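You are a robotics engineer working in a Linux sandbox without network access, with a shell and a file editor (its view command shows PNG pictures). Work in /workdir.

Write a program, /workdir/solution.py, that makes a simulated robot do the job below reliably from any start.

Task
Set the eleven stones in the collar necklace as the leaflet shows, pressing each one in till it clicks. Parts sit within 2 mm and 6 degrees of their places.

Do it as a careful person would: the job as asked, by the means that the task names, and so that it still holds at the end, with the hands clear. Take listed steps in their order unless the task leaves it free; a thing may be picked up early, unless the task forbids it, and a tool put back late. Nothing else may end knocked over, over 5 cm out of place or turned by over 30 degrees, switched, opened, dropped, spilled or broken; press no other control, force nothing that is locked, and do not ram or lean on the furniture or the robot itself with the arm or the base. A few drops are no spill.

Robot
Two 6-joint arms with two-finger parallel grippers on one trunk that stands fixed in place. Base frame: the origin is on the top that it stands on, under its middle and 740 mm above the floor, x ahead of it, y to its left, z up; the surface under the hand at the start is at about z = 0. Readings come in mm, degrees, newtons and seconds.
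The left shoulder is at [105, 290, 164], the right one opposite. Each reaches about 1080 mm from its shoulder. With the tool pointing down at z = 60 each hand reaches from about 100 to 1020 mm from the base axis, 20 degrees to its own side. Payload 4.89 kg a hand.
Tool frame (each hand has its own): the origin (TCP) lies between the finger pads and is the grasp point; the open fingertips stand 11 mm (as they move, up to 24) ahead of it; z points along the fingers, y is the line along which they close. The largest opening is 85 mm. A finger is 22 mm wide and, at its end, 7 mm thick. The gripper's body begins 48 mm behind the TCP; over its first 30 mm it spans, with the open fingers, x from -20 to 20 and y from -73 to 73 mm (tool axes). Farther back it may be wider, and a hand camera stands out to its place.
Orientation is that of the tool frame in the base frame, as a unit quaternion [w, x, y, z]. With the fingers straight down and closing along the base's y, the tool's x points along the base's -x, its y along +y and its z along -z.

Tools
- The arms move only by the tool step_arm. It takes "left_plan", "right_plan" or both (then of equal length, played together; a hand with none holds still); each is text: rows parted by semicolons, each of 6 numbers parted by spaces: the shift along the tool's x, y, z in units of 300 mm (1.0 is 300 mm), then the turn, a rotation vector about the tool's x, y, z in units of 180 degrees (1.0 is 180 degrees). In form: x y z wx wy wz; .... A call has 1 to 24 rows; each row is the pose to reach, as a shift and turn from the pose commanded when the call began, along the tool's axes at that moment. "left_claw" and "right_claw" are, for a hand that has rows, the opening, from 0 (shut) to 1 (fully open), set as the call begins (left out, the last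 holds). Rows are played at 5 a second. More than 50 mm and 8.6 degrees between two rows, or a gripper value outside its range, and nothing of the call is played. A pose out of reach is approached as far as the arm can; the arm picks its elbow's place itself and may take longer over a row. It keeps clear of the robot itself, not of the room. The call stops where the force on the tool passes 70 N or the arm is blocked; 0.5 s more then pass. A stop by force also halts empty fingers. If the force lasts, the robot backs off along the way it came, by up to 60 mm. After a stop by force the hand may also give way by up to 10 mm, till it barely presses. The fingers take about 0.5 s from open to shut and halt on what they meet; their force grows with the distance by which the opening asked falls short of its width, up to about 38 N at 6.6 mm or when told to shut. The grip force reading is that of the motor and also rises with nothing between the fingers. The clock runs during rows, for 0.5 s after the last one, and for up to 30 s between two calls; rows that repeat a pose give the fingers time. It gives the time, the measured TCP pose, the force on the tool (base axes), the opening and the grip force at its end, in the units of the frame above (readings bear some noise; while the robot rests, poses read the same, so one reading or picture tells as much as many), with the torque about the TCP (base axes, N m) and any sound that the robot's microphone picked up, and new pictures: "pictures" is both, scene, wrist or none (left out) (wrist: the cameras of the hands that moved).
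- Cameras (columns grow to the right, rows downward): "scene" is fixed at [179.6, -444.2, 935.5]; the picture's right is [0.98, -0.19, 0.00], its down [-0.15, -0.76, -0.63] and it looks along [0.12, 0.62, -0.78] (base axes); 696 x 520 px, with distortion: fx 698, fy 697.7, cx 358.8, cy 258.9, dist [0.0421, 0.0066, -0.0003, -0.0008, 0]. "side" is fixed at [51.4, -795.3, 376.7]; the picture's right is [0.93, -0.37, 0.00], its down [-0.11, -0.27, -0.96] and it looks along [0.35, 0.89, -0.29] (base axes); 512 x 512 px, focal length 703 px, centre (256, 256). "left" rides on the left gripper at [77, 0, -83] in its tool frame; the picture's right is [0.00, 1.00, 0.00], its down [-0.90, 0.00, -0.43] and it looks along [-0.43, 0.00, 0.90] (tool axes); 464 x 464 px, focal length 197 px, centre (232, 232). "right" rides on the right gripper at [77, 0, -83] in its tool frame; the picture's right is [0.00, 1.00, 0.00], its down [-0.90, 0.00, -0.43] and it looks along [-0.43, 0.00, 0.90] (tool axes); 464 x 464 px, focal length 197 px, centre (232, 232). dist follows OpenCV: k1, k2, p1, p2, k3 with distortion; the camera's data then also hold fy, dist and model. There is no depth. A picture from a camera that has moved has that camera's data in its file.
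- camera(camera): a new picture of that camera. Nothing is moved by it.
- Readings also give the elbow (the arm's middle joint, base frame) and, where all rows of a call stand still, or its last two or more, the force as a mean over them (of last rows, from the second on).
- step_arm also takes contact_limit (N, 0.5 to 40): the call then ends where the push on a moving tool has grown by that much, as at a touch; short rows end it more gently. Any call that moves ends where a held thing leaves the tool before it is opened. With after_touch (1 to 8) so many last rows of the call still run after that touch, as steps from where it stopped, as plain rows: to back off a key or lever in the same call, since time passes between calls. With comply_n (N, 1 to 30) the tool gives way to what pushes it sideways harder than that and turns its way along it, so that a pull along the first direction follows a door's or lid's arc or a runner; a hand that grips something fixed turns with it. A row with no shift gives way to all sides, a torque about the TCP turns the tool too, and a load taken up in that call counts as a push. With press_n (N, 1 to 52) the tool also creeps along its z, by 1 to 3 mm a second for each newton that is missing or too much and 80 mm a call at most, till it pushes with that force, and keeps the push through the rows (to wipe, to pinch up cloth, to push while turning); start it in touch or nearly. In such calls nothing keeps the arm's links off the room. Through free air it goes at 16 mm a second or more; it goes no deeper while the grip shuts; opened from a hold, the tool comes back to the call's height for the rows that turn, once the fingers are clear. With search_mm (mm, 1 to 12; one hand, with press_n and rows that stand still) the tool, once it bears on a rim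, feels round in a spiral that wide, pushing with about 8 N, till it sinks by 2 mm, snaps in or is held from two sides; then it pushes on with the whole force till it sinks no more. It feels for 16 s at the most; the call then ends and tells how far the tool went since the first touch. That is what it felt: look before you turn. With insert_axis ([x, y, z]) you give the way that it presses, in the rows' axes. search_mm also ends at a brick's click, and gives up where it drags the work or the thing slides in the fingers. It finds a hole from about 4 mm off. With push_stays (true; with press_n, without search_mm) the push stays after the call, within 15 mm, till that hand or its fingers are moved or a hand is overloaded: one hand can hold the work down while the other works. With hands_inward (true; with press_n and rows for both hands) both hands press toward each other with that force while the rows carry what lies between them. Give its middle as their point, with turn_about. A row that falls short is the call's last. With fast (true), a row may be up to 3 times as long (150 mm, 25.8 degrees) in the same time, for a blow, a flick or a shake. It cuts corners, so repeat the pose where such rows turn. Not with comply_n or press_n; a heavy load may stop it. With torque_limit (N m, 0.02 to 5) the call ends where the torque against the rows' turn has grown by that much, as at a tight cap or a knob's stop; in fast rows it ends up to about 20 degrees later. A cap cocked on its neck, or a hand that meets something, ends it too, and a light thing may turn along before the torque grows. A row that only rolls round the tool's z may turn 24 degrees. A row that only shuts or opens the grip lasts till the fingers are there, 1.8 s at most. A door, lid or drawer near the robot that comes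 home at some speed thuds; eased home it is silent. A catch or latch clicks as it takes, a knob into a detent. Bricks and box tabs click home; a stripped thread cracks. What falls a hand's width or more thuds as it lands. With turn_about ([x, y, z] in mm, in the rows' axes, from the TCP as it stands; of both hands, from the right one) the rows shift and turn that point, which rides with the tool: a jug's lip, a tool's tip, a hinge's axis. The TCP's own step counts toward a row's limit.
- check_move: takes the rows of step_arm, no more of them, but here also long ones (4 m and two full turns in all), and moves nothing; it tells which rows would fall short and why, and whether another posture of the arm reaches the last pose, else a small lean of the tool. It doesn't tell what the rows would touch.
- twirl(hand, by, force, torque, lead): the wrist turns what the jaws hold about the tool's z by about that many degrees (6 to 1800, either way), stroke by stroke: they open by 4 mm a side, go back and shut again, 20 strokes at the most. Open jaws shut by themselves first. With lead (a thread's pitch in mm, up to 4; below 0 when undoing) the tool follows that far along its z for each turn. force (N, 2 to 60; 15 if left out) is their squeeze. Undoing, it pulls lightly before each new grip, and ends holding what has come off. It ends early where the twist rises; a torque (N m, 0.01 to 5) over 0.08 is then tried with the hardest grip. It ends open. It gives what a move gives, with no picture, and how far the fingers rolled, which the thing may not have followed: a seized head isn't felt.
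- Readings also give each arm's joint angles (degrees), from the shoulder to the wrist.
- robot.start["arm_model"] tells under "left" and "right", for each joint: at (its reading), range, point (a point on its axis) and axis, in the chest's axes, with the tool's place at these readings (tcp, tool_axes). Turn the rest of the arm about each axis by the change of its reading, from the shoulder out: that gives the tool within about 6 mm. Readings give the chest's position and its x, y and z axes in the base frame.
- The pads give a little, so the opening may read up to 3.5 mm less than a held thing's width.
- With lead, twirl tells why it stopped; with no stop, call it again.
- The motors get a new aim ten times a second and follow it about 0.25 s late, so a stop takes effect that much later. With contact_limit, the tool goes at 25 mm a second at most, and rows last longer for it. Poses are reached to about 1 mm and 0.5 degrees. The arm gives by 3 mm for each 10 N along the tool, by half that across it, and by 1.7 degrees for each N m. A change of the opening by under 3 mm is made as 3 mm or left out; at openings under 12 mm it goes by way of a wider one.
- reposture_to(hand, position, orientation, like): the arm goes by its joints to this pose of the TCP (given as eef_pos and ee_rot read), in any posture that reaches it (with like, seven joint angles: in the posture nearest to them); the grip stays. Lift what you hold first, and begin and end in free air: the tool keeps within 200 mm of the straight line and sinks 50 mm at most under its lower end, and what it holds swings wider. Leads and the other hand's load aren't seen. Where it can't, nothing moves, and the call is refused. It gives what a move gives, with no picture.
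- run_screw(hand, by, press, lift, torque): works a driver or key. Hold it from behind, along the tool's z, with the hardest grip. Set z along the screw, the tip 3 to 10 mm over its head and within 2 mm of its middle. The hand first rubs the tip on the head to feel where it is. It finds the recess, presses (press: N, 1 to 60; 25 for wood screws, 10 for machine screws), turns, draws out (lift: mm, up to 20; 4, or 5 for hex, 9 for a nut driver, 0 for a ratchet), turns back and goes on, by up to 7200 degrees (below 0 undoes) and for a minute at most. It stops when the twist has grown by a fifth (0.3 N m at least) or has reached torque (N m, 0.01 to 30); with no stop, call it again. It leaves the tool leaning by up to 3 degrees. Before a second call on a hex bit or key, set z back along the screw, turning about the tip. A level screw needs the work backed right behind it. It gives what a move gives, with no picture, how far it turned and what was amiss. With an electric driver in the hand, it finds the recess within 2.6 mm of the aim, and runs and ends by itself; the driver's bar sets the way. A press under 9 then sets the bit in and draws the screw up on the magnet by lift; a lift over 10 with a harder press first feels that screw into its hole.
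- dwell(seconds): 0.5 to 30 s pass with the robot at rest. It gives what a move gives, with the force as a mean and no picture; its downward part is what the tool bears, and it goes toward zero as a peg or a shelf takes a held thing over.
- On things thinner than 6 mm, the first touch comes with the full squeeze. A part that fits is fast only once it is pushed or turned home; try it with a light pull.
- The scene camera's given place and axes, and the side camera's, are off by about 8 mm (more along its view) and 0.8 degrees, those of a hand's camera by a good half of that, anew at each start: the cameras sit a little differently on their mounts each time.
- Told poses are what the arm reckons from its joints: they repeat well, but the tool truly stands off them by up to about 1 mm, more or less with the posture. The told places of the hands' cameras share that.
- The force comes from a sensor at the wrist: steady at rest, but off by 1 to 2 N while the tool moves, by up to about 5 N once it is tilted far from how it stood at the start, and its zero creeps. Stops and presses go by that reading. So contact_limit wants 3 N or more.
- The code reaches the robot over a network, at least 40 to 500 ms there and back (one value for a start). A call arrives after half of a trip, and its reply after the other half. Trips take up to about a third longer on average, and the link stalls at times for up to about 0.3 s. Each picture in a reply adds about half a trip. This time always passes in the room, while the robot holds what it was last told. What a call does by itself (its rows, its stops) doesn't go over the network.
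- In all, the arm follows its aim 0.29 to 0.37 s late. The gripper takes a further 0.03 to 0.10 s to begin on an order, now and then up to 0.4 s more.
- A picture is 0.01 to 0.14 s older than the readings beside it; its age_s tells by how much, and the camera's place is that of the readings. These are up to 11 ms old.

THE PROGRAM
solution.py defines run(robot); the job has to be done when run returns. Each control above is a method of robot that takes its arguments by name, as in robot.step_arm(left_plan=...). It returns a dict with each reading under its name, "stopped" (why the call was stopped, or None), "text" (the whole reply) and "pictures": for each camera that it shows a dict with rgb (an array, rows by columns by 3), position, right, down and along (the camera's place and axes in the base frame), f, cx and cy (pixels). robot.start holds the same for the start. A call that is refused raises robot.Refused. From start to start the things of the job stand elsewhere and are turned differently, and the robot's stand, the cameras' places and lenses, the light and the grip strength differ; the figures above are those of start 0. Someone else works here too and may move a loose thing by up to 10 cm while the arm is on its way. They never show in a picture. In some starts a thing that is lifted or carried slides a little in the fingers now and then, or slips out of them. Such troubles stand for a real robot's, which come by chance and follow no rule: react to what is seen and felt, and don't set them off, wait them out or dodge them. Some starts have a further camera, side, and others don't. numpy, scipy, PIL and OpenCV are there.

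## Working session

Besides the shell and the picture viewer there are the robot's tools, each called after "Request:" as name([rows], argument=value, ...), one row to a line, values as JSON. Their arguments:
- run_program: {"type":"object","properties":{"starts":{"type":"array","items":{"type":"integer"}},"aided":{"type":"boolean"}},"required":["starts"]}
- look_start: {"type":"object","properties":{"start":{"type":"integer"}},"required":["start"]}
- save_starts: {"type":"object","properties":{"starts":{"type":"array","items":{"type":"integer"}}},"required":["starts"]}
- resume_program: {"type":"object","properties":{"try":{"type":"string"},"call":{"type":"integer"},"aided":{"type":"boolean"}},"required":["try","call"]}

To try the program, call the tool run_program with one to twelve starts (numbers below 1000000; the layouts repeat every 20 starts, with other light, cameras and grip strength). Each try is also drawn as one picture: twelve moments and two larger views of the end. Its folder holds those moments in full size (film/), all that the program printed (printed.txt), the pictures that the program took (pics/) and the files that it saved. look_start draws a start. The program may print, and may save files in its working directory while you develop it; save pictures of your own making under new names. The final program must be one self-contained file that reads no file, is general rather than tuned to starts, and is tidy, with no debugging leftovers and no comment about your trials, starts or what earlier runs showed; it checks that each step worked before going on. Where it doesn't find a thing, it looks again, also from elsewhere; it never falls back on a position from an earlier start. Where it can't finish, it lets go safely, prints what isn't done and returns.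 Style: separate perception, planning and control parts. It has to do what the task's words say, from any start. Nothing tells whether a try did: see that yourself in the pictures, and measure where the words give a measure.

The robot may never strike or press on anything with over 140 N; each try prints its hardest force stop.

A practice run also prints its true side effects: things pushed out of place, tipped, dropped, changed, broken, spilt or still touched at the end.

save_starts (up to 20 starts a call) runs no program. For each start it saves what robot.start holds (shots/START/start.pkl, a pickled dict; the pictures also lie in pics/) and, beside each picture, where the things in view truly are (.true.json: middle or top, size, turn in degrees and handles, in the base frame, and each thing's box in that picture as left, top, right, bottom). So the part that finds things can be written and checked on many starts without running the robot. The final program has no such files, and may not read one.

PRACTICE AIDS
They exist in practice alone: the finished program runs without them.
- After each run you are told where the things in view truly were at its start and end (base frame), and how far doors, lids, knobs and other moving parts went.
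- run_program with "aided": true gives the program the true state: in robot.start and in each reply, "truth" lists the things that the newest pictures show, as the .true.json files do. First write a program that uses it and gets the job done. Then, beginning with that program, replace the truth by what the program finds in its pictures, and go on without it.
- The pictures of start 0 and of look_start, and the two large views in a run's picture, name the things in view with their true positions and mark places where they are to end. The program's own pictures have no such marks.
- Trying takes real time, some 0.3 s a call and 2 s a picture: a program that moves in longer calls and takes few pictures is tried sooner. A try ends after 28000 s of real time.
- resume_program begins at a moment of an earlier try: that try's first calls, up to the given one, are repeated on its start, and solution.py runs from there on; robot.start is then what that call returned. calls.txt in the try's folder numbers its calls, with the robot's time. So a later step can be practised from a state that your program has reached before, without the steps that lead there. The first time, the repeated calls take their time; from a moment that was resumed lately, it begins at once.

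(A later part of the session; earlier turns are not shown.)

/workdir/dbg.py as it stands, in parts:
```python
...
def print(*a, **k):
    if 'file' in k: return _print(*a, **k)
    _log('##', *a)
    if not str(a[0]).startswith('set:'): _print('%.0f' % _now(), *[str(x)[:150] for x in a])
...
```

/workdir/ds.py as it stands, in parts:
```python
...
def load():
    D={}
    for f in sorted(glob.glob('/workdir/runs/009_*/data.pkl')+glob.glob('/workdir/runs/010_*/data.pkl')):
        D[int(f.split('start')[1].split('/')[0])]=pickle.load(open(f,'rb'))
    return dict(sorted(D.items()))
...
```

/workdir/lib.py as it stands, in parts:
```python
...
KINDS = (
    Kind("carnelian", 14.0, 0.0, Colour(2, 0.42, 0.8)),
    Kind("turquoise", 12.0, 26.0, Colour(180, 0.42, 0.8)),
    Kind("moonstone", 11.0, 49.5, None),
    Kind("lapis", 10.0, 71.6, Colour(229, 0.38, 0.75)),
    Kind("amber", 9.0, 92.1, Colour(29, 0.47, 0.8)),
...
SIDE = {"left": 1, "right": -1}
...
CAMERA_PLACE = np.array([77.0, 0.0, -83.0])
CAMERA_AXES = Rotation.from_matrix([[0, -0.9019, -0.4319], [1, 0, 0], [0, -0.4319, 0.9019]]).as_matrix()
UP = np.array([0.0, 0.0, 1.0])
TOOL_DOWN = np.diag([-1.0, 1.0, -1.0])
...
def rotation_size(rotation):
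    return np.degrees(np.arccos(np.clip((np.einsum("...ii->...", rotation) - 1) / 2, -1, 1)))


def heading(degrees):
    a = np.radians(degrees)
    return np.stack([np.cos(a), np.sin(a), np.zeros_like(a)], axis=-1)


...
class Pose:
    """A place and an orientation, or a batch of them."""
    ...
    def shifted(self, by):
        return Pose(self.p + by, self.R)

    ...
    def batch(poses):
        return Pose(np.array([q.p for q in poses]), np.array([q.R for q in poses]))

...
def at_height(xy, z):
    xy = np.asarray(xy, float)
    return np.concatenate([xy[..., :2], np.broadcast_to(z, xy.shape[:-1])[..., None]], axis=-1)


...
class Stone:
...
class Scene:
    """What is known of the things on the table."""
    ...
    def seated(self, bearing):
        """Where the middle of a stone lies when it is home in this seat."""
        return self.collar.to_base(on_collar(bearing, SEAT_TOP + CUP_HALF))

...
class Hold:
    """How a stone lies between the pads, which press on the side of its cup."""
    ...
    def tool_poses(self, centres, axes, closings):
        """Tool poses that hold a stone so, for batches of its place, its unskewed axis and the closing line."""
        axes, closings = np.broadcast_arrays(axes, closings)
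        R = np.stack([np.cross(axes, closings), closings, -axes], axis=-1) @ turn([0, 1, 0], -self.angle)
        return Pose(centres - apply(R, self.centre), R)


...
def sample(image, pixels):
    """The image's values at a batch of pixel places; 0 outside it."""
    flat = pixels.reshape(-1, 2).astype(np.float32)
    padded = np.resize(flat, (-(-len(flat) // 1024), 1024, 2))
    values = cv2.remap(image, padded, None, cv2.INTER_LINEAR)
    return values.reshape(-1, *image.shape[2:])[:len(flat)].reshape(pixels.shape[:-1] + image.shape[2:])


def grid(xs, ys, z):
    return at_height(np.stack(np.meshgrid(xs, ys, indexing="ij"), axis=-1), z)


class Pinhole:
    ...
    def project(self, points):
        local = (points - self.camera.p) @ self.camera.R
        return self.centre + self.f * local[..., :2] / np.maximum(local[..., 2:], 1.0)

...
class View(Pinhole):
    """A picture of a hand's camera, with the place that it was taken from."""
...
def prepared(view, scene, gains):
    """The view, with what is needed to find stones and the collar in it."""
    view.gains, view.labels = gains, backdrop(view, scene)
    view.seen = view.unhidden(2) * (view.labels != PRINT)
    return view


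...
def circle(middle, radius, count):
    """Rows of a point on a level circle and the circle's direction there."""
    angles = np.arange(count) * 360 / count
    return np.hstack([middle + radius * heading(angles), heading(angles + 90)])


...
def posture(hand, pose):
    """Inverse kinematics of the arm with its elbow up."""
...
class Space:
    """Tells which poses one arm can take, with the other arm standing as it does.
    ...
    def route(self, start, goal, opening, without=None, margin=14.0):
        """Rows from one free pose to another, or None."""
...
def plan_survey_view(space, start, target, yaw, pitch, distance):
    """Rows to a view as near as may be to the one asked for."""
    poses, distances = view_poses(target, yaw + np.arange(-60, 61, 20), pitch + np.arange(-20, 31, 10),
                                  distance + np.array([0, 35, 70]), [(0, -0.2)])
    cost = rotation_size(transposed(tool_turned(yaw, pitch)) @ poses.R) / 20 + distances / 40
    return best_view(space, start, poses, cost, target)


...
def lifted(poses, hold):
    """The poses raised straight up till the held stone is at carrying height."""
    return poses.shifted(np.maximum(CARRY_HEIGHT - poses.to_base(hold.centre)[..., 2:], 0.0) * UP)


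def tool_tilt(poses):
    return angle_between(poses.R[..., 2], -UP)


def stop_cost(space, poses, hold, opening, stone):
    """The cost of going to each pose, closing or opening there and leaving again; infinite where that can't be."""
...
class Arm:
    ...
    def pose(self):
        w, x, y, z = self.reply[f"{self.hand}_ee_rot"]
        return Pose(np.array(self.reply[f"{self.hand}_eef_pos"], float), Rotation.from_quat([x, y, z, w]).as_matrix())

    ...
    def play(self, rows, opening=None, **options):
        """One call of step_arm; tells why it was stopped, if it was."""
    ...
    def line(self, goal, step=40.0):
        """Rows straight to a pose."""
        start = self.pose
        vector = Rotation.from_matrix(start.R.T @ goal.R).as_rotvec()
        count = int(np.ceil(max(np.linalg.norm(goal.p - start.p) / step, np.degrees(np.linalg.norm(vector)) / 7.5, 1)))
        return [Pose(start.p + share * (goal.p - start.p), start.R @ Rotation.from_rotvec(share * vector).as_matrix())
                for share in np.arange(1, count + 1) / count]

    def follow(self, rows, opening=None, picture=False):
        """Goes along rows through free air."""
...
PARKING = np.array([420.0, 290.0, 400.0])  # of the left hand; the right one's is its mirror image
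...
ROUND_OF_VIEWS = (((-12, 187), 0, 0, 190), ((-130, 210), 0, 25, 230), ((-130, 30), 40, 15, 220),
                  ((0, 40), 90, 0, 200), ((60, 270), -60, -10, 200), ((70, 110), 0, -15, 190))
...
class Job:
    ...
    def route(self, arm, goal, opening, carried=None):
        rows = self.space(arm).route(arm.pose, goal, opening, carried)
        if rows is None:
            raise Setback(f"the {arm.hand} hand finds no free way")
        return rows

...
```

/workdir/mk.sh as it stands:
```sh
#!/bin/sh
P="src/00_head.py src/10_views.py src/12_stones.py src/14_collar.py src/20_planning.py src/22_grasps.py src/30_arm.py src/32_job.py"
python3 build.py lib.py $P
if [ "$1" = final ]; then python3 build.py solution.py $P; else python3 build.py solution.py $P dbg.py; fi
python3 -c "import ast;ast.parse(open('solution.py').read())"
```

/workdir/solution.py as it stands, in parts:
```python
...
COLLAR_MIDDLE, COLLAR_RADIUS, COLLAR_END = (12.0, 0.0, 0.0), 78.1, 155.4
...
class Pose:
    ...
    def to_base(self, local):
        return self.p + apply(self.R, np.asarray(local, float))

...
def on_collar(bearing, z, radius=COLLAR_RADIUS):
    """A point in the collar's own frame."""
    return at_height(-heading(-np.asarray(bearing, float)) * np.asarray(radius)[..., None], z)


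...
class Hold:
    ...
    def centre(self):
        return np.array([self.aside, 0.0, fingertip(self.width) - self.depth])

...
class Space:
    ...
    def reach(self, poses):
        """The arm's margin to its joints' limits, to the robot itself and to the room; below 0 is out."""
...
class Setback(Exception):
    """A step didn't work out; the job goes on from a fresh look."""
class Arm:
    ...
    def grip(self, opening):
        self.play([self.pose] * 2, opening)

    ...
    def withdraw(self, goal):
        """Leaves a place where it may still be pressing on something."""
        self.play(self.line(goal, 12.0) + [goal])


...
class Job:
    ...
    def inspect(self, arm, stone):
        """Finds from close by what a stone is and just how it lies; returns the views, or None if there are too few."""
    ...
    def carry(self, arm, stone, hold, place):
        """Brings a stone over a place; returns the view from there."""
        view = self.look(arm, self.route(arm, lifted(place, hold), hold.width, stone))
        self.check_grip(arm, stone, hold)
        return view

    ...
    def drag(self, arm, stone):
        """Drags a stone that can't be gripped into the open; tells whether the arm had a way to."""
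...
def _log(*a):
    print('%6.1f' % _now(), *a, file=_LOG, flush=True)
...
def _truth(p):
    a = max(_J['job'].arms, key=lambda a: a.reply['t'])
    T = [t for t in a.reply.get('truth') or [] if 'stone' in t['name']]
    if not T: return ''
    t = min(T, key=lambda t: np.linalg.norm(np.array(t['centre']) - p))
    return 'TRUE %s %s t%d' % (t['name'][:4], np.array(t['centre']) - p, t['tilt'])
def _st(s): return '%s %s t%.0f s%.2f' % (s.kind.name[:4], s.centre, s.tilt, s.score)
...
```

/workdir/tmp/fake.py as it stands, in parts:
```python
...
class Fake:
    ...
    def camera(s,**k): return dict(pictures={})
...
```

```bash
cd /workdir && cat > a16.py <<'E'
import pickle, json, numpy as np
from lib import *
np.set_printoptions(precision=1, suppress=True)
sc=pickle.load(open('tmp/sc137.pkl','rb'))
K={k.name:k for k in KINDS}
scene=Scene(Pose(*sc['board']),Pose(*sc['collar']),Pose(*sc['leaflet']),[Stone(K[n],c,a,1,s) for n,c,a,s in sc['stones']])
d=pickle.load(open('runs/022_start137/data.pkl','rb'))
v=Pose(*d['views'][274][0]['tool'])
stone=[s for s in scene.stones if not s.is_set][0]
hold=Hold(stone.kind,-5.,0.,1.6)
pick=v.shifted(32*v.R[:,2]); start=lifted(pick,hold)
space=Space(scene,'right',Pose(PARKING,TOOL_DOWN))
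print('start',start.p,posture('right',start).roll)
poses=hold.tool_poses(scene.seated(-111.1),UP,heading(np.arange(0.,360,10)))
cost=stop_cost(space,poses,hold,hold.width+6,stone)
for i in range(36):
    g=lifted(poses[i],hold)
    r=np.isfinite(cost[i]) and space.route(start,g,hold.width,stone)
    print(i,g.p,'yaw %.0f roll %.0f cost %.1f'%(g.yaw,posture('right',g).roll,cost[i]), r and len(r))
    if r and len(r)>30: 
        P=Pose.batch(r); print('    ',posture('right',P).roll.round(), P.p[[10,21,30]])
E
python3 a16.py
```

```text
start [371.4 -52.7  75.2] 143.69485871748194
0 [ 396.7 -139.1   77.6] yaw 90 roll 110 cost inf False
1 [ 397.  -139.    77.6] yaw 100 roll 99 cost inf False
2 [ 397.4 -138.9   77.6] yaw 110 roll 89 cost inf False
3 [ 397.7 -138.8   77.6] yaw 120 roll 79 cost inf False
4 [ 398.  -138.6   77.6] yaw 130 roll 69 cost inf False
5 [ 398.2 -138.4   77.6] yaw 140 roll 60 cost inf False
6 [ 398.4 -138.1   77.6] yaw 150 roll 50 cost inf False
7 [ 398.5 -137.8   77.6] yaw 160 roll 40 cost 0.2 11
8 [ 398.6 -137.4   77.6] yaw 170 roll 31 cost 0.0 12
9 [ 398.7 -137.1   77.6] yaw 180 roll 21 cost 0.0 13
10 [ 398.6 -136.7   77.6] yaw -170 roll 12 cost 0.0 14
11 [ 398.5 -136.4   77.6] yaw -160 roll 2 cost 0.0 15
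12 [ 398.4 -136.1   77.6] yaw -150 roll -7 cost 0.0 17
13 [ 398.2 -135.8   77.6] yaw -140 roll -17 cost 0.0 18
14 [ 398.  -135.6   77.6] yaw -130 roll -26 cost inf False
15 [ 397.7 -135.4   77.6] yaw -120 roll -36 cost inf False
16 [ 397.4 -135.2   77.6] yaw -110 roll -45 cost inf False
17 [ 397.  -135.1   77.6] yaw -100 roll -55 cost inf False
18 [ 396.7 -135.1   77.6] yaw -90 roll -65 cost inf False
19 [ 396.3 -135.1   77.6] yaw -80 roll -74 cost inf False
20 [ 396.  -135.2   77.6] yaw -70 roll -84 cost inf False
21 [ 395.7 -135.4   77.6] yaw -60 roll -94 cost inf False
22 [ 395.4 -135.6   77.6] yaw -50 roll -105 cost inf False
23 [ 395.2 -135.8   77.6] yaw -40 roll -115 cost inf False
24 [ 395.  -136.1   77.6] yaw -30 roll -125 cost inf False
25 [ 394.8 -136.4   77.6] yaw -20 roll -135 cost 1.2 32
     [ 135.  126.  118.  109.  100.   92.   83.   74.   66.   57.   48.   40.
   31.   22.   14.    5.   -4.  -13.  -21.  -30.  -39.  -48.  -56.  -65.
  -74.  -83.  -92. -100. -109. -118. -127. -135.] [[ 379.4  -81.3   76. ]
 [ 387.5 -110.1   76.9]
 [ 394.1 -133.8   77.5]]
26 [ 394.7 -136.7   77.6] yaw -10 roll -146 cost 1.0 33
     [ 135.  126.  118.  109.  100.   91.   83.   74.   65.   57.   48.   39.
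   30.   22.   13.    4.   -5.  -14.  -22.  -31.  -40.  -49.  -58.  -66.
  -75.  -84.  -93. -102. -111. -119. -128. -137. -146.] [[ 379.2  -80.5   76. ]
 [ 386.9 -108.5   76.8]
 [ 393.3 -131.6   77.5]]
27 [ 394.7 -137.1   77.6] yaw -0 roll -156 cost inf False
28 [ 394.7 -137.4   77.6] yaw 10 roll -167 cost inf False
29 [ 394.8 -137.8   77.6] yaw 20 roll -177 cost inf False
30 [ 395.  -138.1   77.6] yaw 30 roll 172 cost inf False
31 [ 395.2 -138.4   77.6] yaw 40 roll 161 cost 0.0 7
32 [ 395.4 -138.6   77.6] yaw 50 roll 151 cost inf False
33 [ 395.7 -138.8   77.6] yaw 60 roll 141 cost inf False
34 [ 396.  -138.9   77.6] yaw 70 roll 130 cost inf False
35 [ 396.3 -139.    77.6] yaw 80 roll 120 cost inf False
```

View /workdir/runs/022_start137/pics/645_right.png

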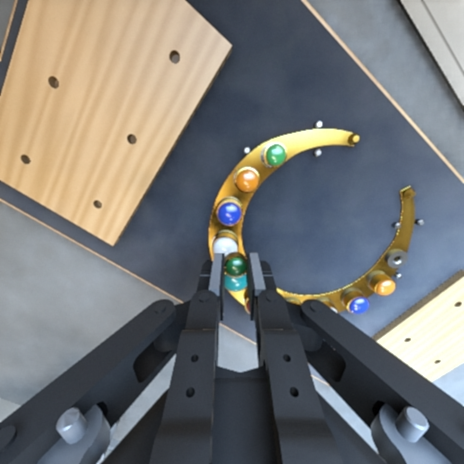

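```bash
cd /workdir && cat >> a16.py <<'E'
for i in (25,26):
    r=Pose.batch(space.route(start,lifted(poses[i],hold),hold.width,stone)[:22])
    t=Rotation.from_matrix(start.R.T@r.R).as_rotvec()/np.pi
    print(i); print(np.array2string(t[-4:],precision=3), np.linalg.norm(t[-4:],axis=1)*180)
E
python3 a16.py | tail -10
```

```text
25
[[-0.119  0.004 -0.842]
 [-0.13  -0.004 -0.885]
 [-0.142 -0.015 -0.928]
 [-0.153 -0.027 -0.97 ]] [153.  161.  168.9 176.9]
26
[[-0.12   0.003 -0.848]
 [-0.131 -0.006 -0.891]
 [-0.143 -0.016 -0.934]
 [-0.154 -0.029 -0.977]] [154.1 162.1 170.2 178.2]
```

```bash
cd /workdir && cat > tmp/mk_exp.py <<'E'
import pickle, numpy as np
sc=pickle.load(open('tmp/sc137.pkl','rb'))
d=pickle.load(open('runs/022_start137/data.pkl','rb'))
def L(x): return [np.asarray(a).tolist() for a in x]
src=open('lib.py').read()+'''

def run(robot):
    np.set_printoptions(precision=1, suppress=True, linewidth=200)
    A=lambda x:[np.array(a) for a in x]
    job=Job(robot); scene=job.scene
    scene.board,scene.collar,scene.leaflet=Pose(*A(%r)),Pose(*A(%r)),Pose(*A(%r))
    v=Pose(*A(%r))
    left,arm=job.arms
    for a in job.arms: a.follow(a.line(Pose(at_height(a.pose.p, PARKING[2]), a.pose.R)))
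    for a in job.arms: a.follow(a.line(Pose(PARKING*(1,SIDE[a.hand],1),TOOL_DOWN)))
    hold=Hold(KINDS[5],-5.,0.,1.6)
    start=lifted(v.shifted(32*v.R[:,2]),hold).shifted(15*UP)
    poses=hold.tool_poses(scene.seated(-111.1),UP,heading(np.arange(0.,360,10)))
    for i,n in ((25,22),(26,22),(26,16)):
        try:
            arm.follow(job.route(arm,start,16.),16.)
            rows=job.route(arm,lifted(poses[i],hold).shifted(15*UP),16.)
            for k in range(0,len(rows),n):
                t=arm.reply['t']; some=rows[k:k+n]
                arm.play(some)
                print(i,len(some),'%%.1f'%%(arm.reply['t']-t),arm.pose.p-some[-1].p,'%%.1f'%%rotation_size(arm.pose.R.T@some[-1].R),arm.reply['right_joint angles'],arm.reply['stopped'])
                if np.linalg.norm(arm.pose.p-some[-1].p)>4: print(arm.reply['text'][:600])
        except Setback as s: print(s)
'''%(L(sc['board']),L(sc['collar']),L(sc['leaflet']),L(d['views'][274][0]['tool']))
open('solution.py','w').write(src)
E
./mk.sh && python3 tmp/mk_exp.py
```

```text
(no output)
```

Request:
run_program(starts=[137], aided=true)

```text
start 137: the program ran to its end; ended at 52 s after 16 calls; force stops 0; side effects: none; picture: runs/023_start137/film.png
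truly, at the start (base frame, mm): carnelian stone middle [414.0, 249.0, 9.0], turned -55.0 degrees; turquoise stone middle [409.0, -358.0, 9.0], turned 35.0 degrees; turquoise stone middle [222.0, -31.0, 9.0], turned -94.0 degrees; moonstone stone middle [434.0, -224.0, 21.0], turned -151.0 degrees; moonstone stone middle [366.0, -167.0, 20.0], turned 56.0 degrees; lapis stone middle [221.0, -243.0, 8.0], turned 119.0 degrees; lapis stone middle [241.0, 203.0, 8.0], turned 7.0 degrees; amber stone middle [320.0, 205.0, 9.0], turned -180.0 degrees; amber stone middle [277.0, -87.0, 22.0], turned 22.0 degrees; jade stone middle [288.0, -370.0, 8.0], turned 75.0 degrees; jade stone middle [219.0, -91.0, 8.0], turned -9.0 degrees; collar necklace leaflet middle [610.0, -3.0, 133.0], turned -95.0 degrees; setting board middle [355.0, -65.0, 10.0], turned -90.0 degrees; collar necklace middle [357.0, -65.0, 16.0], turned -90.0 degrees
truly, at the end (base frame, mm): carnelian stone middle [414.0, 249.0, 9.0], turned -55.0 degrees; turquoise stone middle [409.0, -358.0, 9.0], turned 35.0 degrees; turquoise stone middle [222.0, -31.0, 9.0], turned -94.0 degrees; moonstone stone middle [434.0, -224.0, 21.0], turned -151.0 degrees; moonstone stone middle [366.0, -167.0, 20.0], turned 56.0 degrees; lapis stone middle [221.0, -243.0, 8.0], turned 119.0 degrees; lapis stone middle [241.0, 203.0, 8.0], turned 7.0 degrees; amber stone middle [320.0, 205.0, 9.0], turned -180.0 degrees; amber stone middle [277.0, -87.0, 22.0], turned 22.0 degrees; jade stone middle [288.0, -370.0, 8.0], turned 75.0 degrees; jade stone middle [219.0, -91.0, 8.0], turned -9.0 degrees; setting board middle [355.0, -65.0, 10.0], turned -90.0 degrees; collar necklace middle [357.0, -65.0, 16.0], turned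 -90.0 degrees; collar necklace leaflet middle [610.0, -3.0, 133.0], turned -95.0 degrees
25 22 5.2 [ 0.4 -0.  -1. ] 0.1 [31.2, 7.2, 0.0, 122.5, 126.5, 99.2, -47.8] None
25 10 2.7 [-0.3  0.   0.2] 0.2 [24.5, 2.0, 0.0, 129.7, 135.2, 93.5, -135.4] None
26 22 5.1 [-0.2  0.2  0.3] 0.4 [31.5, 7.3, 0.0, 122.2, 126.1, 99.3, -48.9] None
26 11 3.0 [ 0.3  0.1 -0.1] 0.1 [24.1, 1.8, 0.0, 130.2, 136.1, 92.8, -145.9] None
26 16 3.9 [ 0.1 -0.1 -0.6] 0.3 [34.7, 10.5, 0.0, 117.8, 120.2, 101.8, 3.8] None
26 16 4.0 [-0.4  0.6  0.1] 0.2 [24.8, 2.2, 0.0, 129.6, 135.2, 93.3, -137.1] None
26 1 0.9 [-0.  -0.5 -0. ] 0.4 [24.2, 1.7, 0.0, 130.4, 136.3, 93.2, -145.9] None
```

```bash
cd /workdir && cat > tmp/hack_drag.py <<'E'

FINGER_ROOM = -99.0
_rng = np.random.default_rng(5); _dropped = []; _pending = []
_ins = Job.insert
def _ins2(self, arm, stone, hold, place):
    done = sorted((s for s in self.scene.stones if s.is_set), key=lambda s: s.seat)
    if len(done) >= 5 and len(done) not in _dropped:
        _dropped.append(len(done))
        i = _rng.integers(len(done) - 1); a, b = done[i], done[i + 1]
        bearing = (a.seat * b.kind.radius + b.seat * a.kind.radius) / (a.kind.radius + b.kind.radius)
        spot = self.scene.collar.to_base(on_collar(bearing, 22.4, COLLAR_RADIUS + _rng.choice([-1, 1]) * _rng.uniform(10, 14)))
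        goal = place.shifted(spot - place.to_base(hold.centre))
        if self.space(arm).reach(Pose.batch([lifted(goal, hold)]))[0] > 0:
            self.carry(arm, stone, hold, goal)
            arm.follow(arm.line(arm.pose.shifted(-12 * UP))); arm.grip(hold.width + 12); arm.withdraw(arm.pose.shifted(30 * UP))
            _pending.append(1)
            raise Setback('test drop')
    return _ins(self, arm, stone, hold, place)
Job.insert = _ins2
_aim = Job.aim
def _aim2(self, arm, stone, kind, views):
    near = min([np.linalg.norm(o.centre - stone.centre) - o.kind.radius - stone.kind.radius for o in self.scene.stones if o.is_set] + [99])
    if _pending or (len(_dropped) == 0 and _J.get('dragged', 0) < 3 and not getattr(stone, 'dr', 0)):
        _pending.clear(); stone.dr = 1; _J['dragged'] = _J.get('dragged', 0) + 1
        before = stone.centre.copy()
        _log('DRAG before', _st(stone), 'gap %.1f' % near, _truth(before))
        if self.drag(arm, stone):
            views = self.inspect(arm, stone)
            _log('DRAG after', _st(stone), 'moved', stone.centre - before, _truth(before))
    return _aim(self, arm, stone, kind, views)
Job.aim = _aim2
E
./mk.sh && cat tmp/hack_drag.py >> solution.py
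```

```text
(no output)
```

Request:
run_program(starts=[37,4], aided=true)

```text
start 37: the program ran to its end; ended at 1774 s after 607 calls; force stops 0; side effects: stone blue on the floor; picture: runs/024_start37/film.png
truly, at the start (base frame, mm): carnelian stone middle [414.0, 249.0, 9.0], turned -55.0 degrees; turquoise stone middle [409.0, -358.0, 9.0], turned 35.0 degrees; turquoise stone middle [222.0, -31.0, 9.0], turned -94.0 degrees; moonstone stone middle [434.0, -224.0, 21.0], turned -151.0 degrees; moonstone stone middle [366.0, -167.0, 20.0], turned 56.0 degrees; lapis stone middle [221.0, -243.0, 8.0], turned 119.0 degrees; lapis stone middle [241.0, 203.0, 8.0], turned 7.0 degrees; amber stone middle [320.0, 205.0, 9.0], turned -180.0 degrees; amber stone middle [277.0, -87.0, 22.0], turned 22.0 degrees; jade stone middle [288.0, -370.0, 8.0], turned 75.0 degrees; jade stone middle [219.0, -91.0, 8.0], turned -9.0 degrees; collar necklace leaflet middle [610.0, -3.0, 133.0], turned -95.0 degrees; setting board middle [355.0, -65.0, 10.0], turned -90.0 degrees; collar necklace middle [357.0, -65.0, 16.0], turned -90.0 degrees
truly, at the end (base frame, mm): carnelian stone middle [290.0, -65.0, 23.0], turned -161.0 degrees; turquoise stone middle [298.0, -100.0, 23.0], turned 6.0 degrees; turquoise stone middle [298.0, -31.0, 23.0], turned -141.0 degrees; moonstone stone middle [317.0, -6.0, 23.0], turned -115.0 degrees; moonstone stone middle [317.0, -125.0, 23.0], turned 116.0 degrees; lapis stone middle [343.0, 9.0, 22.0], turned 158.0 degrees; lapis stone middle [277.0, -1056.0, -730.0], turned 106.0 degrees; amber stone middle [369.0, -65.0, 20.0], turned 113.0 degrees; amber stone middle [278.0, -87.0, 22.0], turned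 22.0 degrees; jade stone middle [288.0, -370.0, 8.0], turned 75.0 degrees; jade stone middle [219.0, -91.0, 8.0], turned -9.0 degrees
350 test drop
526 test drop
640 the next lapis isn't found
722 the next lapis isn't found
783 the moonstone isn't where it was
832 the next lapis isn't found
884 the next lapis isn't found
938 the next lapis isn't found
990 the next lapis isn't found
1043 the next lapis isn't found
1093 the next lapis isn't found
1144 the next lapis isn't found
1196 the next lapis isn't found
1246 the next lapis isn't found
1298 the next lapis isn't found
1351 the next lapis isn't found
1403 the next lapis isn't found
1454 the next lapis isn't found
1506 the next lapis isn't found
1559 the next lapis isn't found
1610 the next lapis isn't found
1662 the next lapis isn't found
1714 the next lapis isn't found
1767 the next lapis isn't found
1774 not set: lapis, amber, amber, jade, jade
t 1774 calls 607 views 414 turns 6 cpu 170

start 4: the program ran to its end; ended at 1733 s after 682 calls; force stops 0; side effects: none; picture: runs/024_start4/film.png
truly, at the start (base frame, mm): carnelian stone middle [292.0, 317.0, 9.0], turned -162.0 degrees; turquoise stone middle [193.0, -69.0, 9.0], turned 169.0 degrees; turquoise stone middle [219.0, 189.0, 9.0], turned 109.0 degrees; moonstone stone middle [473.0, 263.0, 20.0], turned -55.0 degrees; moonstone stone middle [198.0, -225.0, 8.0], turned 66.0 degrees; lapis stone middle [430.0, -275.0, 8.0], turned -9.0 degrees; lapis stone middle [244.0, 44.0, 20.0], turned 72.0 degrees; amber stone middle [250.0, 241.0, 20.0], turned -43.0 degrees; amber stone middle [387.0, 150.0, 20.0], turned 141.0 degrees; jade stone middle [364.0, -258.0, 8.0], turned 39.0 degrees; jade stone middle [433.0,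 -88.0, 20.0], turned -174.0 degrees; collar necklace leaflet middle [618.0, 37.0, 133.0], turned -92.0 degrees; setting board middle [355.0, 35.0, 10.0], turned -90.0 degrees; collar necklace middle [357.0, 35.0, 16.0], turned -90.0 degrees
truly, at the end (base frame, mm): carnelian stone middle [288.0, 31.0, 23.0], turned 160.0 degrees; turquoise stone middle [295.0, 65.0, 23.0], turned -133.0 degrees; turquoise stone middle [298.0, -3.0, 23.0], turned 41.0 degrees; moonstone stone middle [313.0, 91.0, 23.0], turned -144.0 degrees; moonstone stone middle [318.0, -27.0, 23.0], turned 158.0 degrees; lapis stone middle [339.0, 107.0, 22.0], turned 71.0 degrees; lapis stone middle [344.0, -41.0, 22.0], turned -141.0 degrees; amber stone middle [366.0, 112.0, 22.0], turned 42.0 degrees; amber stone middle [372.0, -44.0, 22.0], turned 93.0 degrees; jade stone middle [397.0, -38.0, 22.0], turned 37.0 degrees; jade stone middle [392.0, 108.0, 22.0], turned -128.0 degrees; collar necklace leaflet middle [618.0, 37.0, 133.0], turned -92.0 degrees
318 test drop
574 test drop
619 the next lapis isn't found
667 the next lapis isn't found
718 the next lapis isn't found
768 the next lapis isn't found
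817 the next lapis isn't found
1020 test drop
1227 test drop
1354 test drop
1581 test drop
1733 all eleven stones are set
t 1733 calls 682 views 337 turns 12 cpu 148
```

```bash
cd /workdir; for s in 37 4; do echo "=== $s"; grep -n -E "DRAG|drag|##" runs/024_start$s/log.txt | grep -v "isn't found" | cut -c1-210; done
```

```text
=== 37
15:  60.4 DRAG before carn [414.2 249.3   8.5] t0 s0.91 gap 99.0 TRUE carn [-0.2 -0.3  0.5] t0
16:  60.4 drag left 0.1s carn [414.2 249.3   8.5] t0 s0.91 (array([414.2, 249.3,  43. ]), np.float64(-45.000000000000014), array([22.,  0.,  0.]))
22:  84.9 DRAG after carn [417.  249.9   8.4] t19 s0.98 moved [ 2.8  0.6 -0.1] TRUE carn [ 2.8 -0.3  0.5] t19
34: 109.0 ## set: carnelian
36: 121.6 DRAG before turq [222.1 -30.8   7.8] t0 s0.90 gap 51.8 TRUE turq [-0.1 -0.2  1.2] t0
37: 121.6 drag right 0.1s turq [222.1 -30.8   7.8] t0 s0.90 (array([222.1, -30.8,  41.6]), np.float64(-15.000000000000014), array([ 0., 22.,  0.]))
43: 146.4 DRAG after turq [222.7 -28.    7.8] t21 s0.90 moved [0.6 2.8 0. ] TRUE turq [0.9 2.8 1.2] t22
66: 209.0 ## set: turquoise
68: 217.4 DRAG before turq [ 408.4 -357.9    8.1] t0 s0.81 gap 99.0 TRUE turq [ 0.6 -0.1  0.9] t0
69: 217.4 drag right 0.1s turq [ 408.4 -357.9    8.1] t0 s0.81 (array([ 408.4, -357.9,   41.9]), np.float64(165.00000000000003), array([22.,  0.,  0.]))
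75: 238.5 DRAG after turq [ 405.7 -358.5    8.2] t0 s0.81 moved [-2.7 -0.6  0.1] TRUE turq [-2.4 -1.1  0.9] t0
87: 260.0 ## set: turquoise
100: 288.3 ## set: moonstone
113: 321.0 ## set: moonstone
121: 349.7 ## test drop
131: 412.7 DRAG before lapi [241.2 203.4   8.1] t0 s0.84 gap 99.0 TRUE lapi [-0.2 -0.4 -0.1] t0
132: 412.7 drag left 0.1s lapi [241.2 203.4   8.1] t0 s0.84 (array([241.2, 203.4,  41.2]), np.float64(-60.00000000000002), array([22.,  0.,  0.]))
138: 436.5 DRAG after lapi [244.9 202.6   8.4] t27 s0.97 moved [ 3.8 -0.8  0.3] TRUE lapi [ 3.8 -0.4 -0.1] t26
161: 498.9 ## set: lapis
169: 526.3 ## test drop
178: 591.1 DRAG before ambe [320.4 205.    9.3] t86 s0.90 gap 99.0 TRUE ambe [-0.4 -0.  -0.3] t90
179: 591.1 drag left 0.1s ambe [320.4 205.    9.3] t86 s0.90 (array([320.1, 209.6,  42.7]), np.float64(-29.999999999999996), array([22.,  0.,  0.]))
184: 611.1 DRAG after ambe [332.4 205.    9. ] t86 s0.90 moved [12.   0.  -0.3] TRUE ambe [10.6 -0.  -0.3] t90
218: 783.2 ## the moonstone isn't where it was
352:1773.9 ## not set: lapis, amber, amber, jade, jade
=== 4
15:  58.7 DRAG before carn [291.8 316.8   9. ] t0 s0.87 gap 99.0 TRUE carn [0.2 0.2 0. ] t0
16:  58.7 drag left 0.1s carn [291.8 316.8   9. ] t0 s0.87 (array([298.8, 312.8,  43.5]), np.float64(-29.999999999999996), array([22.,  0.,  0.]))
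22:  81.2 DRAG after carn [294.1 316.7   8.9] t18 s0.90 moved [ 2.3 -0.  -0.1] TRUE carn [3.2 0.2 0. ] t18
34: 102.7 ## set: carnelian
36: 113.7 DRAG before turq [193.1 -68.7   8. ] t0 s0.80 gap 99.0 TRUE turq [-0.1 -0.3  1. ] t0
37: 113.7 drag right 0.1s turq [193.1 -68.7   8. ] t0 s0.80 (array([193.1, -68.7,  41.7]), np.float64(135.0), array([22.,  0.,  0.]))
43: 140.7 DRAG after turq [196.1 -68.9   8.2] t23 s0.83 moved [ 2.9 -0.1  0.3] TRUE turq [ 2.9 -0.3  1. ] t22
56: 165.7 ## set: turquoise
58: 178.1 DRAG before turq [218.7 188.9   9. ] t0 s0.91 gap 99.0 TRUE turq [0.3 0.1 0. ] t0
59: 178.1 drag left 0.1s turq [218.7 188.9   9. ] t0 s0.91 (array([218.7, 188.9,  42.8]), np.float64(-60.00000000000002), array([-15.6, -15.6,   0. ]))
65: 204.5 DRAG after turq [217.4 186.4   8.8] t22 s0.93 moved [-1.3 -2.5 -0.2] TRUE turq [-0.7 -2.9  0. ] t22
77: 226.7 ## set: turquoise
90: 255.6 ## set: moonstone
103: 291.8 ## set: moonstone
111: 318.0 ## test drop
121: 369.3 DRAG before lapi [ 430.1 -274.7    7.9] t0 s0.80 gap 99.0 TRUE lapi [-0.1 -0.3  0.1] t0
122: 369.3 drag right 0.1s lapi [ 430.1 -274.7    7.9] t0 s0.80 (array([ 430.1, -274.7,   40.9]), np.float64(180.0), array([22.,  0.,  0.]))
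127: 386.1 DRAG after lapi [ 460.7 -275.     8. ] t179 s0.82 moved [30.6 -0.3  0.1] TRUE lapi [29.9 -0.3  0.1] t180
159: 478.5 ## set: lapis
187: 573.7 ## test drop
231: 877.7 DRAG before lapi [  82.  -233.6    9.4] t89 s0.73 gap 99.0 TRUE lapi [ 0.  -0.4  0.6] t90
232: 877.7 drag right 0.7s lapi [  82.  -233.6    9.4] t89 s0.73 None
265: 997.9 ## set: lapis
273:1020.1 ## test drop
283:1081.6 DRAG before ambe [248.6 241.   20.4] t29 s0.98 gap 99.0 TRUE ambe [ 0.4  0.  -0.4] t30
284:1081.6 drag left 0.1s ambe [248.6 241.   20.4] t29 s0.98 (array([255.2, 237. ,  54.2]), np.float64(-29.999999999999996), array([ 0., 22.,  0.]))
289:1100.2 DRAG after ambe [248.4 255.1  21.7] t88 s0.94 moved [-0.2 14.1  1.2] TRUE ambe [ 0.4 14.   0.6] t90
311:1164.7 ## set: amber
329:1226.9 ## test drop
336:1283.6 DRAG before ambe [336.1  58.6  21.8] t87 s0.90 gap 19.7 TRUE ambe [-0.1 -0.6 -0.8] t90
337:1283.6 drag left 0.2s ambe [336.1  58.6  21.8] t87 s0.90 (array([336. ,  58.6,  54.8]), np.float64(89.99999999999999), array([22.,  0.,  0.]))
342:1304.7 DRAG after ambe [348.1  58.3  20.5] t34 s0.88 moved [12.1 -0.3 -1.3] TRUE ambe [10.9 -0.6 -1.8] t30
356:1327.7 ## set: amber
364:1353.6 ## test drop
370:1407.3 DRAG before jade [ 364.2 -258.1    7.9] t0 s0.73 gap 99.0 TRUE jade [-0.2  0.1  0.1] t0
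371:1407.3 drag right 0.1s jade [ 364.2 -258.1    7.9] t0 s0.73 (array([ 364.2, -258.1,   40.3]), np.float64(75.0), array([22.,  0.,  0.]))
376:1424.8 DRAG after jade [ 377.1 -255.1    7.5] t87 s0.74 moved [12.8  3.  -0.4] TRUE jade [12.8  3.1  0.1] t90
398:1482.7 ## set: jade
426:1581.3 ## test drop
431:1634.9 DRAG before jade [327.8 -86.9  19.6] t32 s0.82 gap 30.4 TRUE jade [ 0.2 -0.1  0.4] t33
432:1634.9 drag right 0.2s jade [327.8 -86.9  19.6] t32 s0.82 (array([326.9, -86.8,  52.9]), np.float64(75.0), array([-22.,   0.,   0.]))
438:1663.8 DRAG after jade [319.6 -85.9  19.9] t89 s0.79 moved [-8.2  1.   0.2] TRUE jade [-7.8  0.9  0.4] t90
460:1722.3 ## set: jade
462:1732.9 ## all eleven stones are set
```

View /workdir/runs/024_start37/film.png

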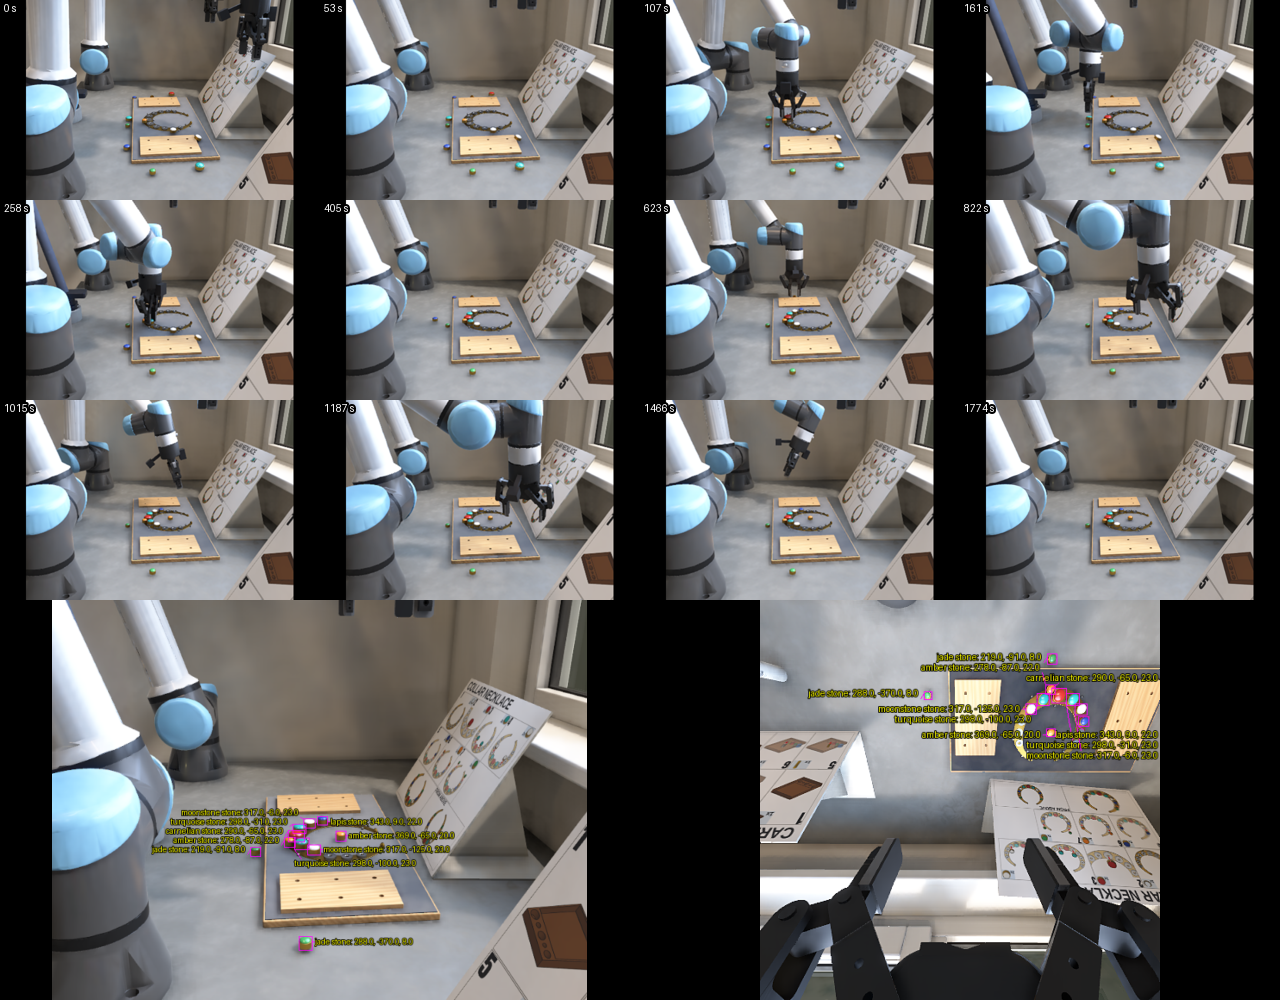

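```bash
cd /workdir && ./mk.sh && echo "FINGER_ROOM = -99.0" >> solution.py && awk '$1>570 && $1<900' runs/024_start4/log.txt | cut -c1-160 | head -50
```

```text
 573.7 ## test drop
 618.6 collar (array([0.6, 0.9, 0. ]), np.float64(0.7))
 618.6 survey 4s 112 [367.6  34.7   0. ] 
 618.6 ## the next lapis isn't found
 667.1 collar (array([-0.1, -0.1,  0. ]), np.float64(0.0))
 667.1 survey 4s 126 [367.5  34.5   0. ] 
 667.1 ## the next lapis isn't found
 717.6 collar (array([0.1, 0.1, 0. ]), np.float64(-0.1))
 717.6 survey 5s 140 [367.6  34.6   0. ] 
 717.6 ## the next lapis isn't found
 767.9 collar (array([ 0.1, -0. ,  0. ]), np.float64(0.1))
 767.9 survey 4s 154 [367.7  34.6   0. ] 
 767.9 ## the next lapis isn't found
 816.7 collar (array([ 0.1, -0.1,  0. ]), np.float64(-0.0))
 816.7 survey 5s 168 [367.7  34.5   0. ] 
 816.7 ## the next lapis isn't found
 866.8 collar (array([-0.1,  0.1,  0. ]), np.float64(-0.0))
 866.8 survey 5s 182 [367.6  34.6   0. ] 
 877.7 refit True lapi [  82.  -233.6    9.4] t89 s0.73 [182, 183, 184] TRUE lapi [ 0.  -0.4  0.6] t90
 877.7 DRAG before lapi [  82.  -233.6    9.4] t89 s0.73 gap 99.0 TRUE lapi [ 0.  -0.4  0.6] t90
 877.7 drag right 0.7s lapi [  82.  -233.6    9.4] t89 s0.73 None
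 877.7 setting right 0.0s None
 877.7 turn right 14.5s hold (-138.0 -2.5 2.0 0) gap 10 tilts 49 48 end 90 cost 15.1 seat None
 899.7 refit True lapi [  82.  -233.6    9.5] t89 s0.67 [182, 183, 184, 185] TRUE lapi [-0.  -0.4  0.5] t90
```

Request:
run_program(starts=[37], aided=true)

```text
start 37: the program ran to its end; ended at 589 s after 238 calls; force stops 0; side effects: none; picture: runs/025_start37/film.png
truly, at the start (base frame, mm): carnelian stone middle [414.0, 249.0, 9.0], turned -55.0 degrees; turquoise stone middle [409.0, -358.0, 9.0], turned 35.0 degrees; turquoise stone middle [222.0, -31.0, 9.0], turned -94.0 degrees; moonstone stone middle [434.0, -224.0, 21.0], turned -151.0 degrees; moonstone stone middle [366.0, -167.0, 20.0], turned 56.0 degrees; lapis stone middle [221.0, -243.0, 8.0], turned 119.0 degrees; lapis stone middle [241.0, 203.0, 8.0], turned 7.0 degrees; amber stone middle [320.0, 205.0, 9.0], turned -180.0 degrees; amber stone middle [277.0, -87.0, 22.0], turned 22.0 degrees; jade stone middle [288.0, -370.0, 8.0], turned 75.0 degrees; jade stone middle [219.0, -91.0, 8.0], turned -9.0 degrees; collar necklace leaflet middle [610.0, -3.0, 133.0], turned -95.0 degrees; setting board middle [355.0, -65.0, 10.0], turned -90.0 degrees; collar necklace middle [357.0, -65.0, 16.0], turned -90.0 degrees
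truly, at the end (base frame, mm): carnelian stone middle [290.0, -64.0, 23.0], turned -136.0 degrees; turquoise stone middle [298.0, -30.0, 23.0], turned -45.0 degrees; turquoise stone middle [298.0, -99.0, 23.0], turned -135.0 degrees; moonstone stone middle [318.0, -5.0, 23.0], turned -114.0 degrees; moonstone stone middle [317.0, -124.0, 23.0], turned 114.0 degrees; lapis stone middle [343.0, -139.0, 22.0], turned 98.0 degrees; lapis stone middle [344.0, 9.0, 22.0], turned -74.0 degrees; amber stone middle [370.0, -143.0, 22.0], turned 101.0 degrees; amber stone middle [371.0, 13.0, 22.0], turned -13.0 degrees; jade stone middle [395.0, -138.0, 22.0], turned 85.0 degrees; jade stone middle [396.0, 8.0, 22.0], turned -19.0 degrees
589 all eleven stones are set
t 589 calls 238 views 78 turns 6 cpu 59
```

```bash
cd /workdir && grep -E "ambe|drag|turn|setting" runs/025_start37/log.txt | awk '$1>330' | cut -c1-170 | head -40; echo; grep -E "ambe|drag|turn |setting" runs/021_start137/log.txt | cut -c1-170 | tail -8
```

```text
          ambe [320.4 205.3   9.7] t84 s0.83 
          ambe [276.1 -87.8  21. ] t14 s0.54 
 337.9 refit True ambe [278.7 -87.4  21. ] t0 s0.73 [47, 48] TRUE ambe [-0.7 -0.6  1. ] t0
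 337.9 setting left 0.6s None
 337.9 turn left 9.0s None
 337.9 turn left 5.0s None
 356.0 drag right 0.2s ambe [278.7 -87.4  21. ] t0 s0.73 (array([277.7, -91.3,  53.7]), np.float64(-105.00000000000001), array([-21.3,  -5.7,   0. ]))
 374.1 refit True ambe [264.6 -91.5  20.9] t86 s0.74 [49, 50] TRUE ambe [0.4 0.5 0.1] t90
 374.1 setting right 0.0s None
 374.1 turn right 4.9s hold (-66.0 0.0 2.0 0) gap 10 tilts 20 30 end 36 cost 3.3 seat None
 382.7 refit True ambe [264.7 -91.3  20.8] t87 s0.63 [49, 50, 51] TRUE ambe [0.3 0.3 0.2] t90
 392.6 hold (-66.0 0.0 2.0 0) 52 TRUE ambe [ 0.5 -0.5 -0.7] t40
 408.5 refit True ambe [369.6 -66.8  19.6] t28 s0.92 [53, 54, 55] TRUE ambe [ 0.4 -0.2  0.4] t30
 408.5 setting right 0.4s hold (0.0 -2.5 1.6 0) gap 10 tilts 28 0 end 0 cost 2.0 seat 92.1
 413.2 refit True ambe [369.5 -66.8  19.6] t27 s0.90 [53, 54, 55, 56] TRUE ambe [ 0.5 -0.2  0.4] t30
 422.3 hold (0.0 -2.5 1.6 0) 57 TRUE ambe [0.9 0.1 0.4] t5
 432.5 ## set: amber
 449.4 refit True ambe [320.4 204.9   9.2] t88 s0.90 [58, 59, 60] TRUE ambe [-0.4  0.1 -0.2] t90
 449.4 setting left 0.0s None
 449.4 turn left 6.1s hold (84.0 4.5 3.0 0) gap 10 tilts 4 48 end 36 cost 4.6 seat None
 458.7 refit True ambe [320.4 205.    9.1] t86 s0.90 [58, 59, 60, 61] TRUE ambe [-0.4 -0.  -0.1] t90
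 471.1 hold (84.0 4.5 3.0 0) 62 TRUE ambe [-0.4 -0.3  0.3] t38
 490.6 refit True ambe [367.4 -66.   19.3] t29 s0.92 [63, 64, 65] TRUE ambe [0.6 0.  0.7] t30
 490.6 setting right 0.2s hold (0.0 -2.5 1.6 0) gap 10 tilts 29 0 end 0 cost 2.4 seat -92.1
 494.9 refit True ambe [367.6 -66.1  19.3] t26 s0.92 [63, 64, 65, 66] TRUE ambe [0.4 0.1 0.7] t30
 503.9 hold (0.0 -2.5 1.6 0) 67 TRUE ambe [-0.4 -0.1  0.4] t1
 513.7 ## set: amber
 522.3 setting right 0.1s hold (0.0 0.0 1.6 0) gap 10 tilts 0 0 end 0 cost 0.5 seat 111.1
 552.5 setting right 0.7s hold (-10.0 0.0 1.6 0) gap 10 tilts 10 10 end 0 cost 3.1 seat -111.1

2750.9 turn right 10.8s None
2750.9 turn right 6.2s None
2779.1 refit True ambe [278.4 -85.4  21. ] t0 s0.65 [491, 492] 
2779.1 setting left 0.7s None
2779.1 turn left 11.4s None
2779.1 turn left 6.6s None
2779.1 ## there is no way to take the next amber
2801.3 ## not set: amber, jade, jade
```

```bash
cd /workdir && ./mk.sh && cat > cov.py <<'E'
import pickle, sys, numpy as np, cv2
from lib import *
import lib
def mk(pose):
    R=pose.R@CAMERA_AXES
    pic=dict(f=197.,cx=232.,cy=232.,right=R[:,0],down=R[:,1],along=R[:,2],rgb=np.zeros((464,464,3),np.uint8))
    return View(pic,pose.p,85.,Pose(CAMERA_PLACE,CAMERA_AXES))
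FAR=eval(sys.argv[1])
out=[]
for run in ('024_start4','025_start37'):
    d=pickle.load(open('runs/%s/data.pkl'%run,'rb'))
    sc=[r for r in d['rec'] if r[0]=='survey'][0][2]
    scene=Scene(Pose(*sc['board']),Pose(*sc['collar']),Pose(*sc['leaflet']),[])
    places=grid(np.arange(0,700,4.),np.arange(-600,600,4.),8.)
    row=[]
    for wishes in (ROUND_OF_VIEWS,ROUND_OF_VIEWS+FAR):
        count=np.zeros(places.shape[:2]); cams=[]
        for hand,side in SIDE.items():
            space=Space(scene,hand,Pose(PARKING*(1,-side,1),TOOL_DOWN)); pose=Pose(PARKING*(1,side,1),TOOL_DOWN)
            for (x,y),yaw,pitch,dist in wishes:
                rows=plan_survey_view(space,pose,scene.board.to_base((x,side*y,15)),side*yaw,pitch,dist)
                if not rows: print(run,hand,(x,y),'none'); continue
                pose=rows[-1]; v=prepared(mk(pose),scene,None); cams.append(v.camera.p)
                if ((x,y),yaw,pitch,dist) in FAR: print(run,hand,(x,y),pose.p.round(),round(pose.yaw),round(float(tool_tilt(pose))),len(rows))
                count+=sample(v.seen,v.project(places))*(np.linalg.norm(places-v.camera.p,axis=-1)<300)*(((places-v.camera.p)@v.camera.R[:,2])>20)
        img=cv2.applyColorMap((np.minimum(count,4)*60).astype(np.uint8),cv2.COLORMAP_VIRIDIS)
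        px=lambda p:(int((p[1]+600)/4),int(p[0]/4))
        cv2.polylines(img,[np.array([px(scene.board.to_base((a*120,b*255,0))) for a,b in ((1,1),(1,-1),(-1,-1),(-1,1))])],True,(255,255,255))
        cv2.polylines(img,[np.array([px(scene.board.to_base((a,b*450,0))) for a,b in ((290,1),(290,-1),(-330,-1),(-330,1))])],True,(0,0,255))
        for c in cams: cv2.circle(img,px(c),2,(0,0,255),-1)
        row.append(cv2.resize(img,None,fx=2,fy=2,interpolation=0))
    out.append(np.hstack(row))
cv2.imwrite('tmp/cov.png',np.vstack(out))
E
python3 cov.py "(((-270,90),20,25,230),((-270,260),-20,25,230),((-120,390),-60,15,230),((130,370),-20,-10,230))"
```

```text
024_start4 left (-270, 90) [158. 152. 133.] -160 25 6
024_start4 left (-270, 260) [176. 262. 118.] 160 35 6
024_start4 left (-120, 390) [263. 377. 145.] 120 15 6
024_start4 left (130, 370) [481. 407. 156.] 160 10 6
024_start4 right (-270, 90) [158. -81. 133.] 160 25 6
024_start4 right (-270, 260) [ 158. -198.  133.] -160 25 5
024_start4 right (-120, 390) [ 263. -306.  145.] -120 15 6
024_start4 right (130, 370) [ 481. -336.  156.] -160 10 6
025_start37 left (-270, 90) [158.  52. 133.] -160 25 6
025_start37 left (-270, 260) [176. 162. 118.] 160 35 6
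025_start37 left (-120, 390) [263. 277. 145.] 120 15 6
025_start37 left (130, 370) [481. 307. 156.] 160 10 6
025_start37 right (-270, 90) [ 158. -181.  133.] 160 25 6
025_start37 right (-270, 260) [ 176. -292.  118.] -160 35 6
025_start37 right (-120, 390) [ 263. -406.  145.] -120 15 6
025_start37 right (130, 370) [ 481. -436.  156.] -160 10 6
```

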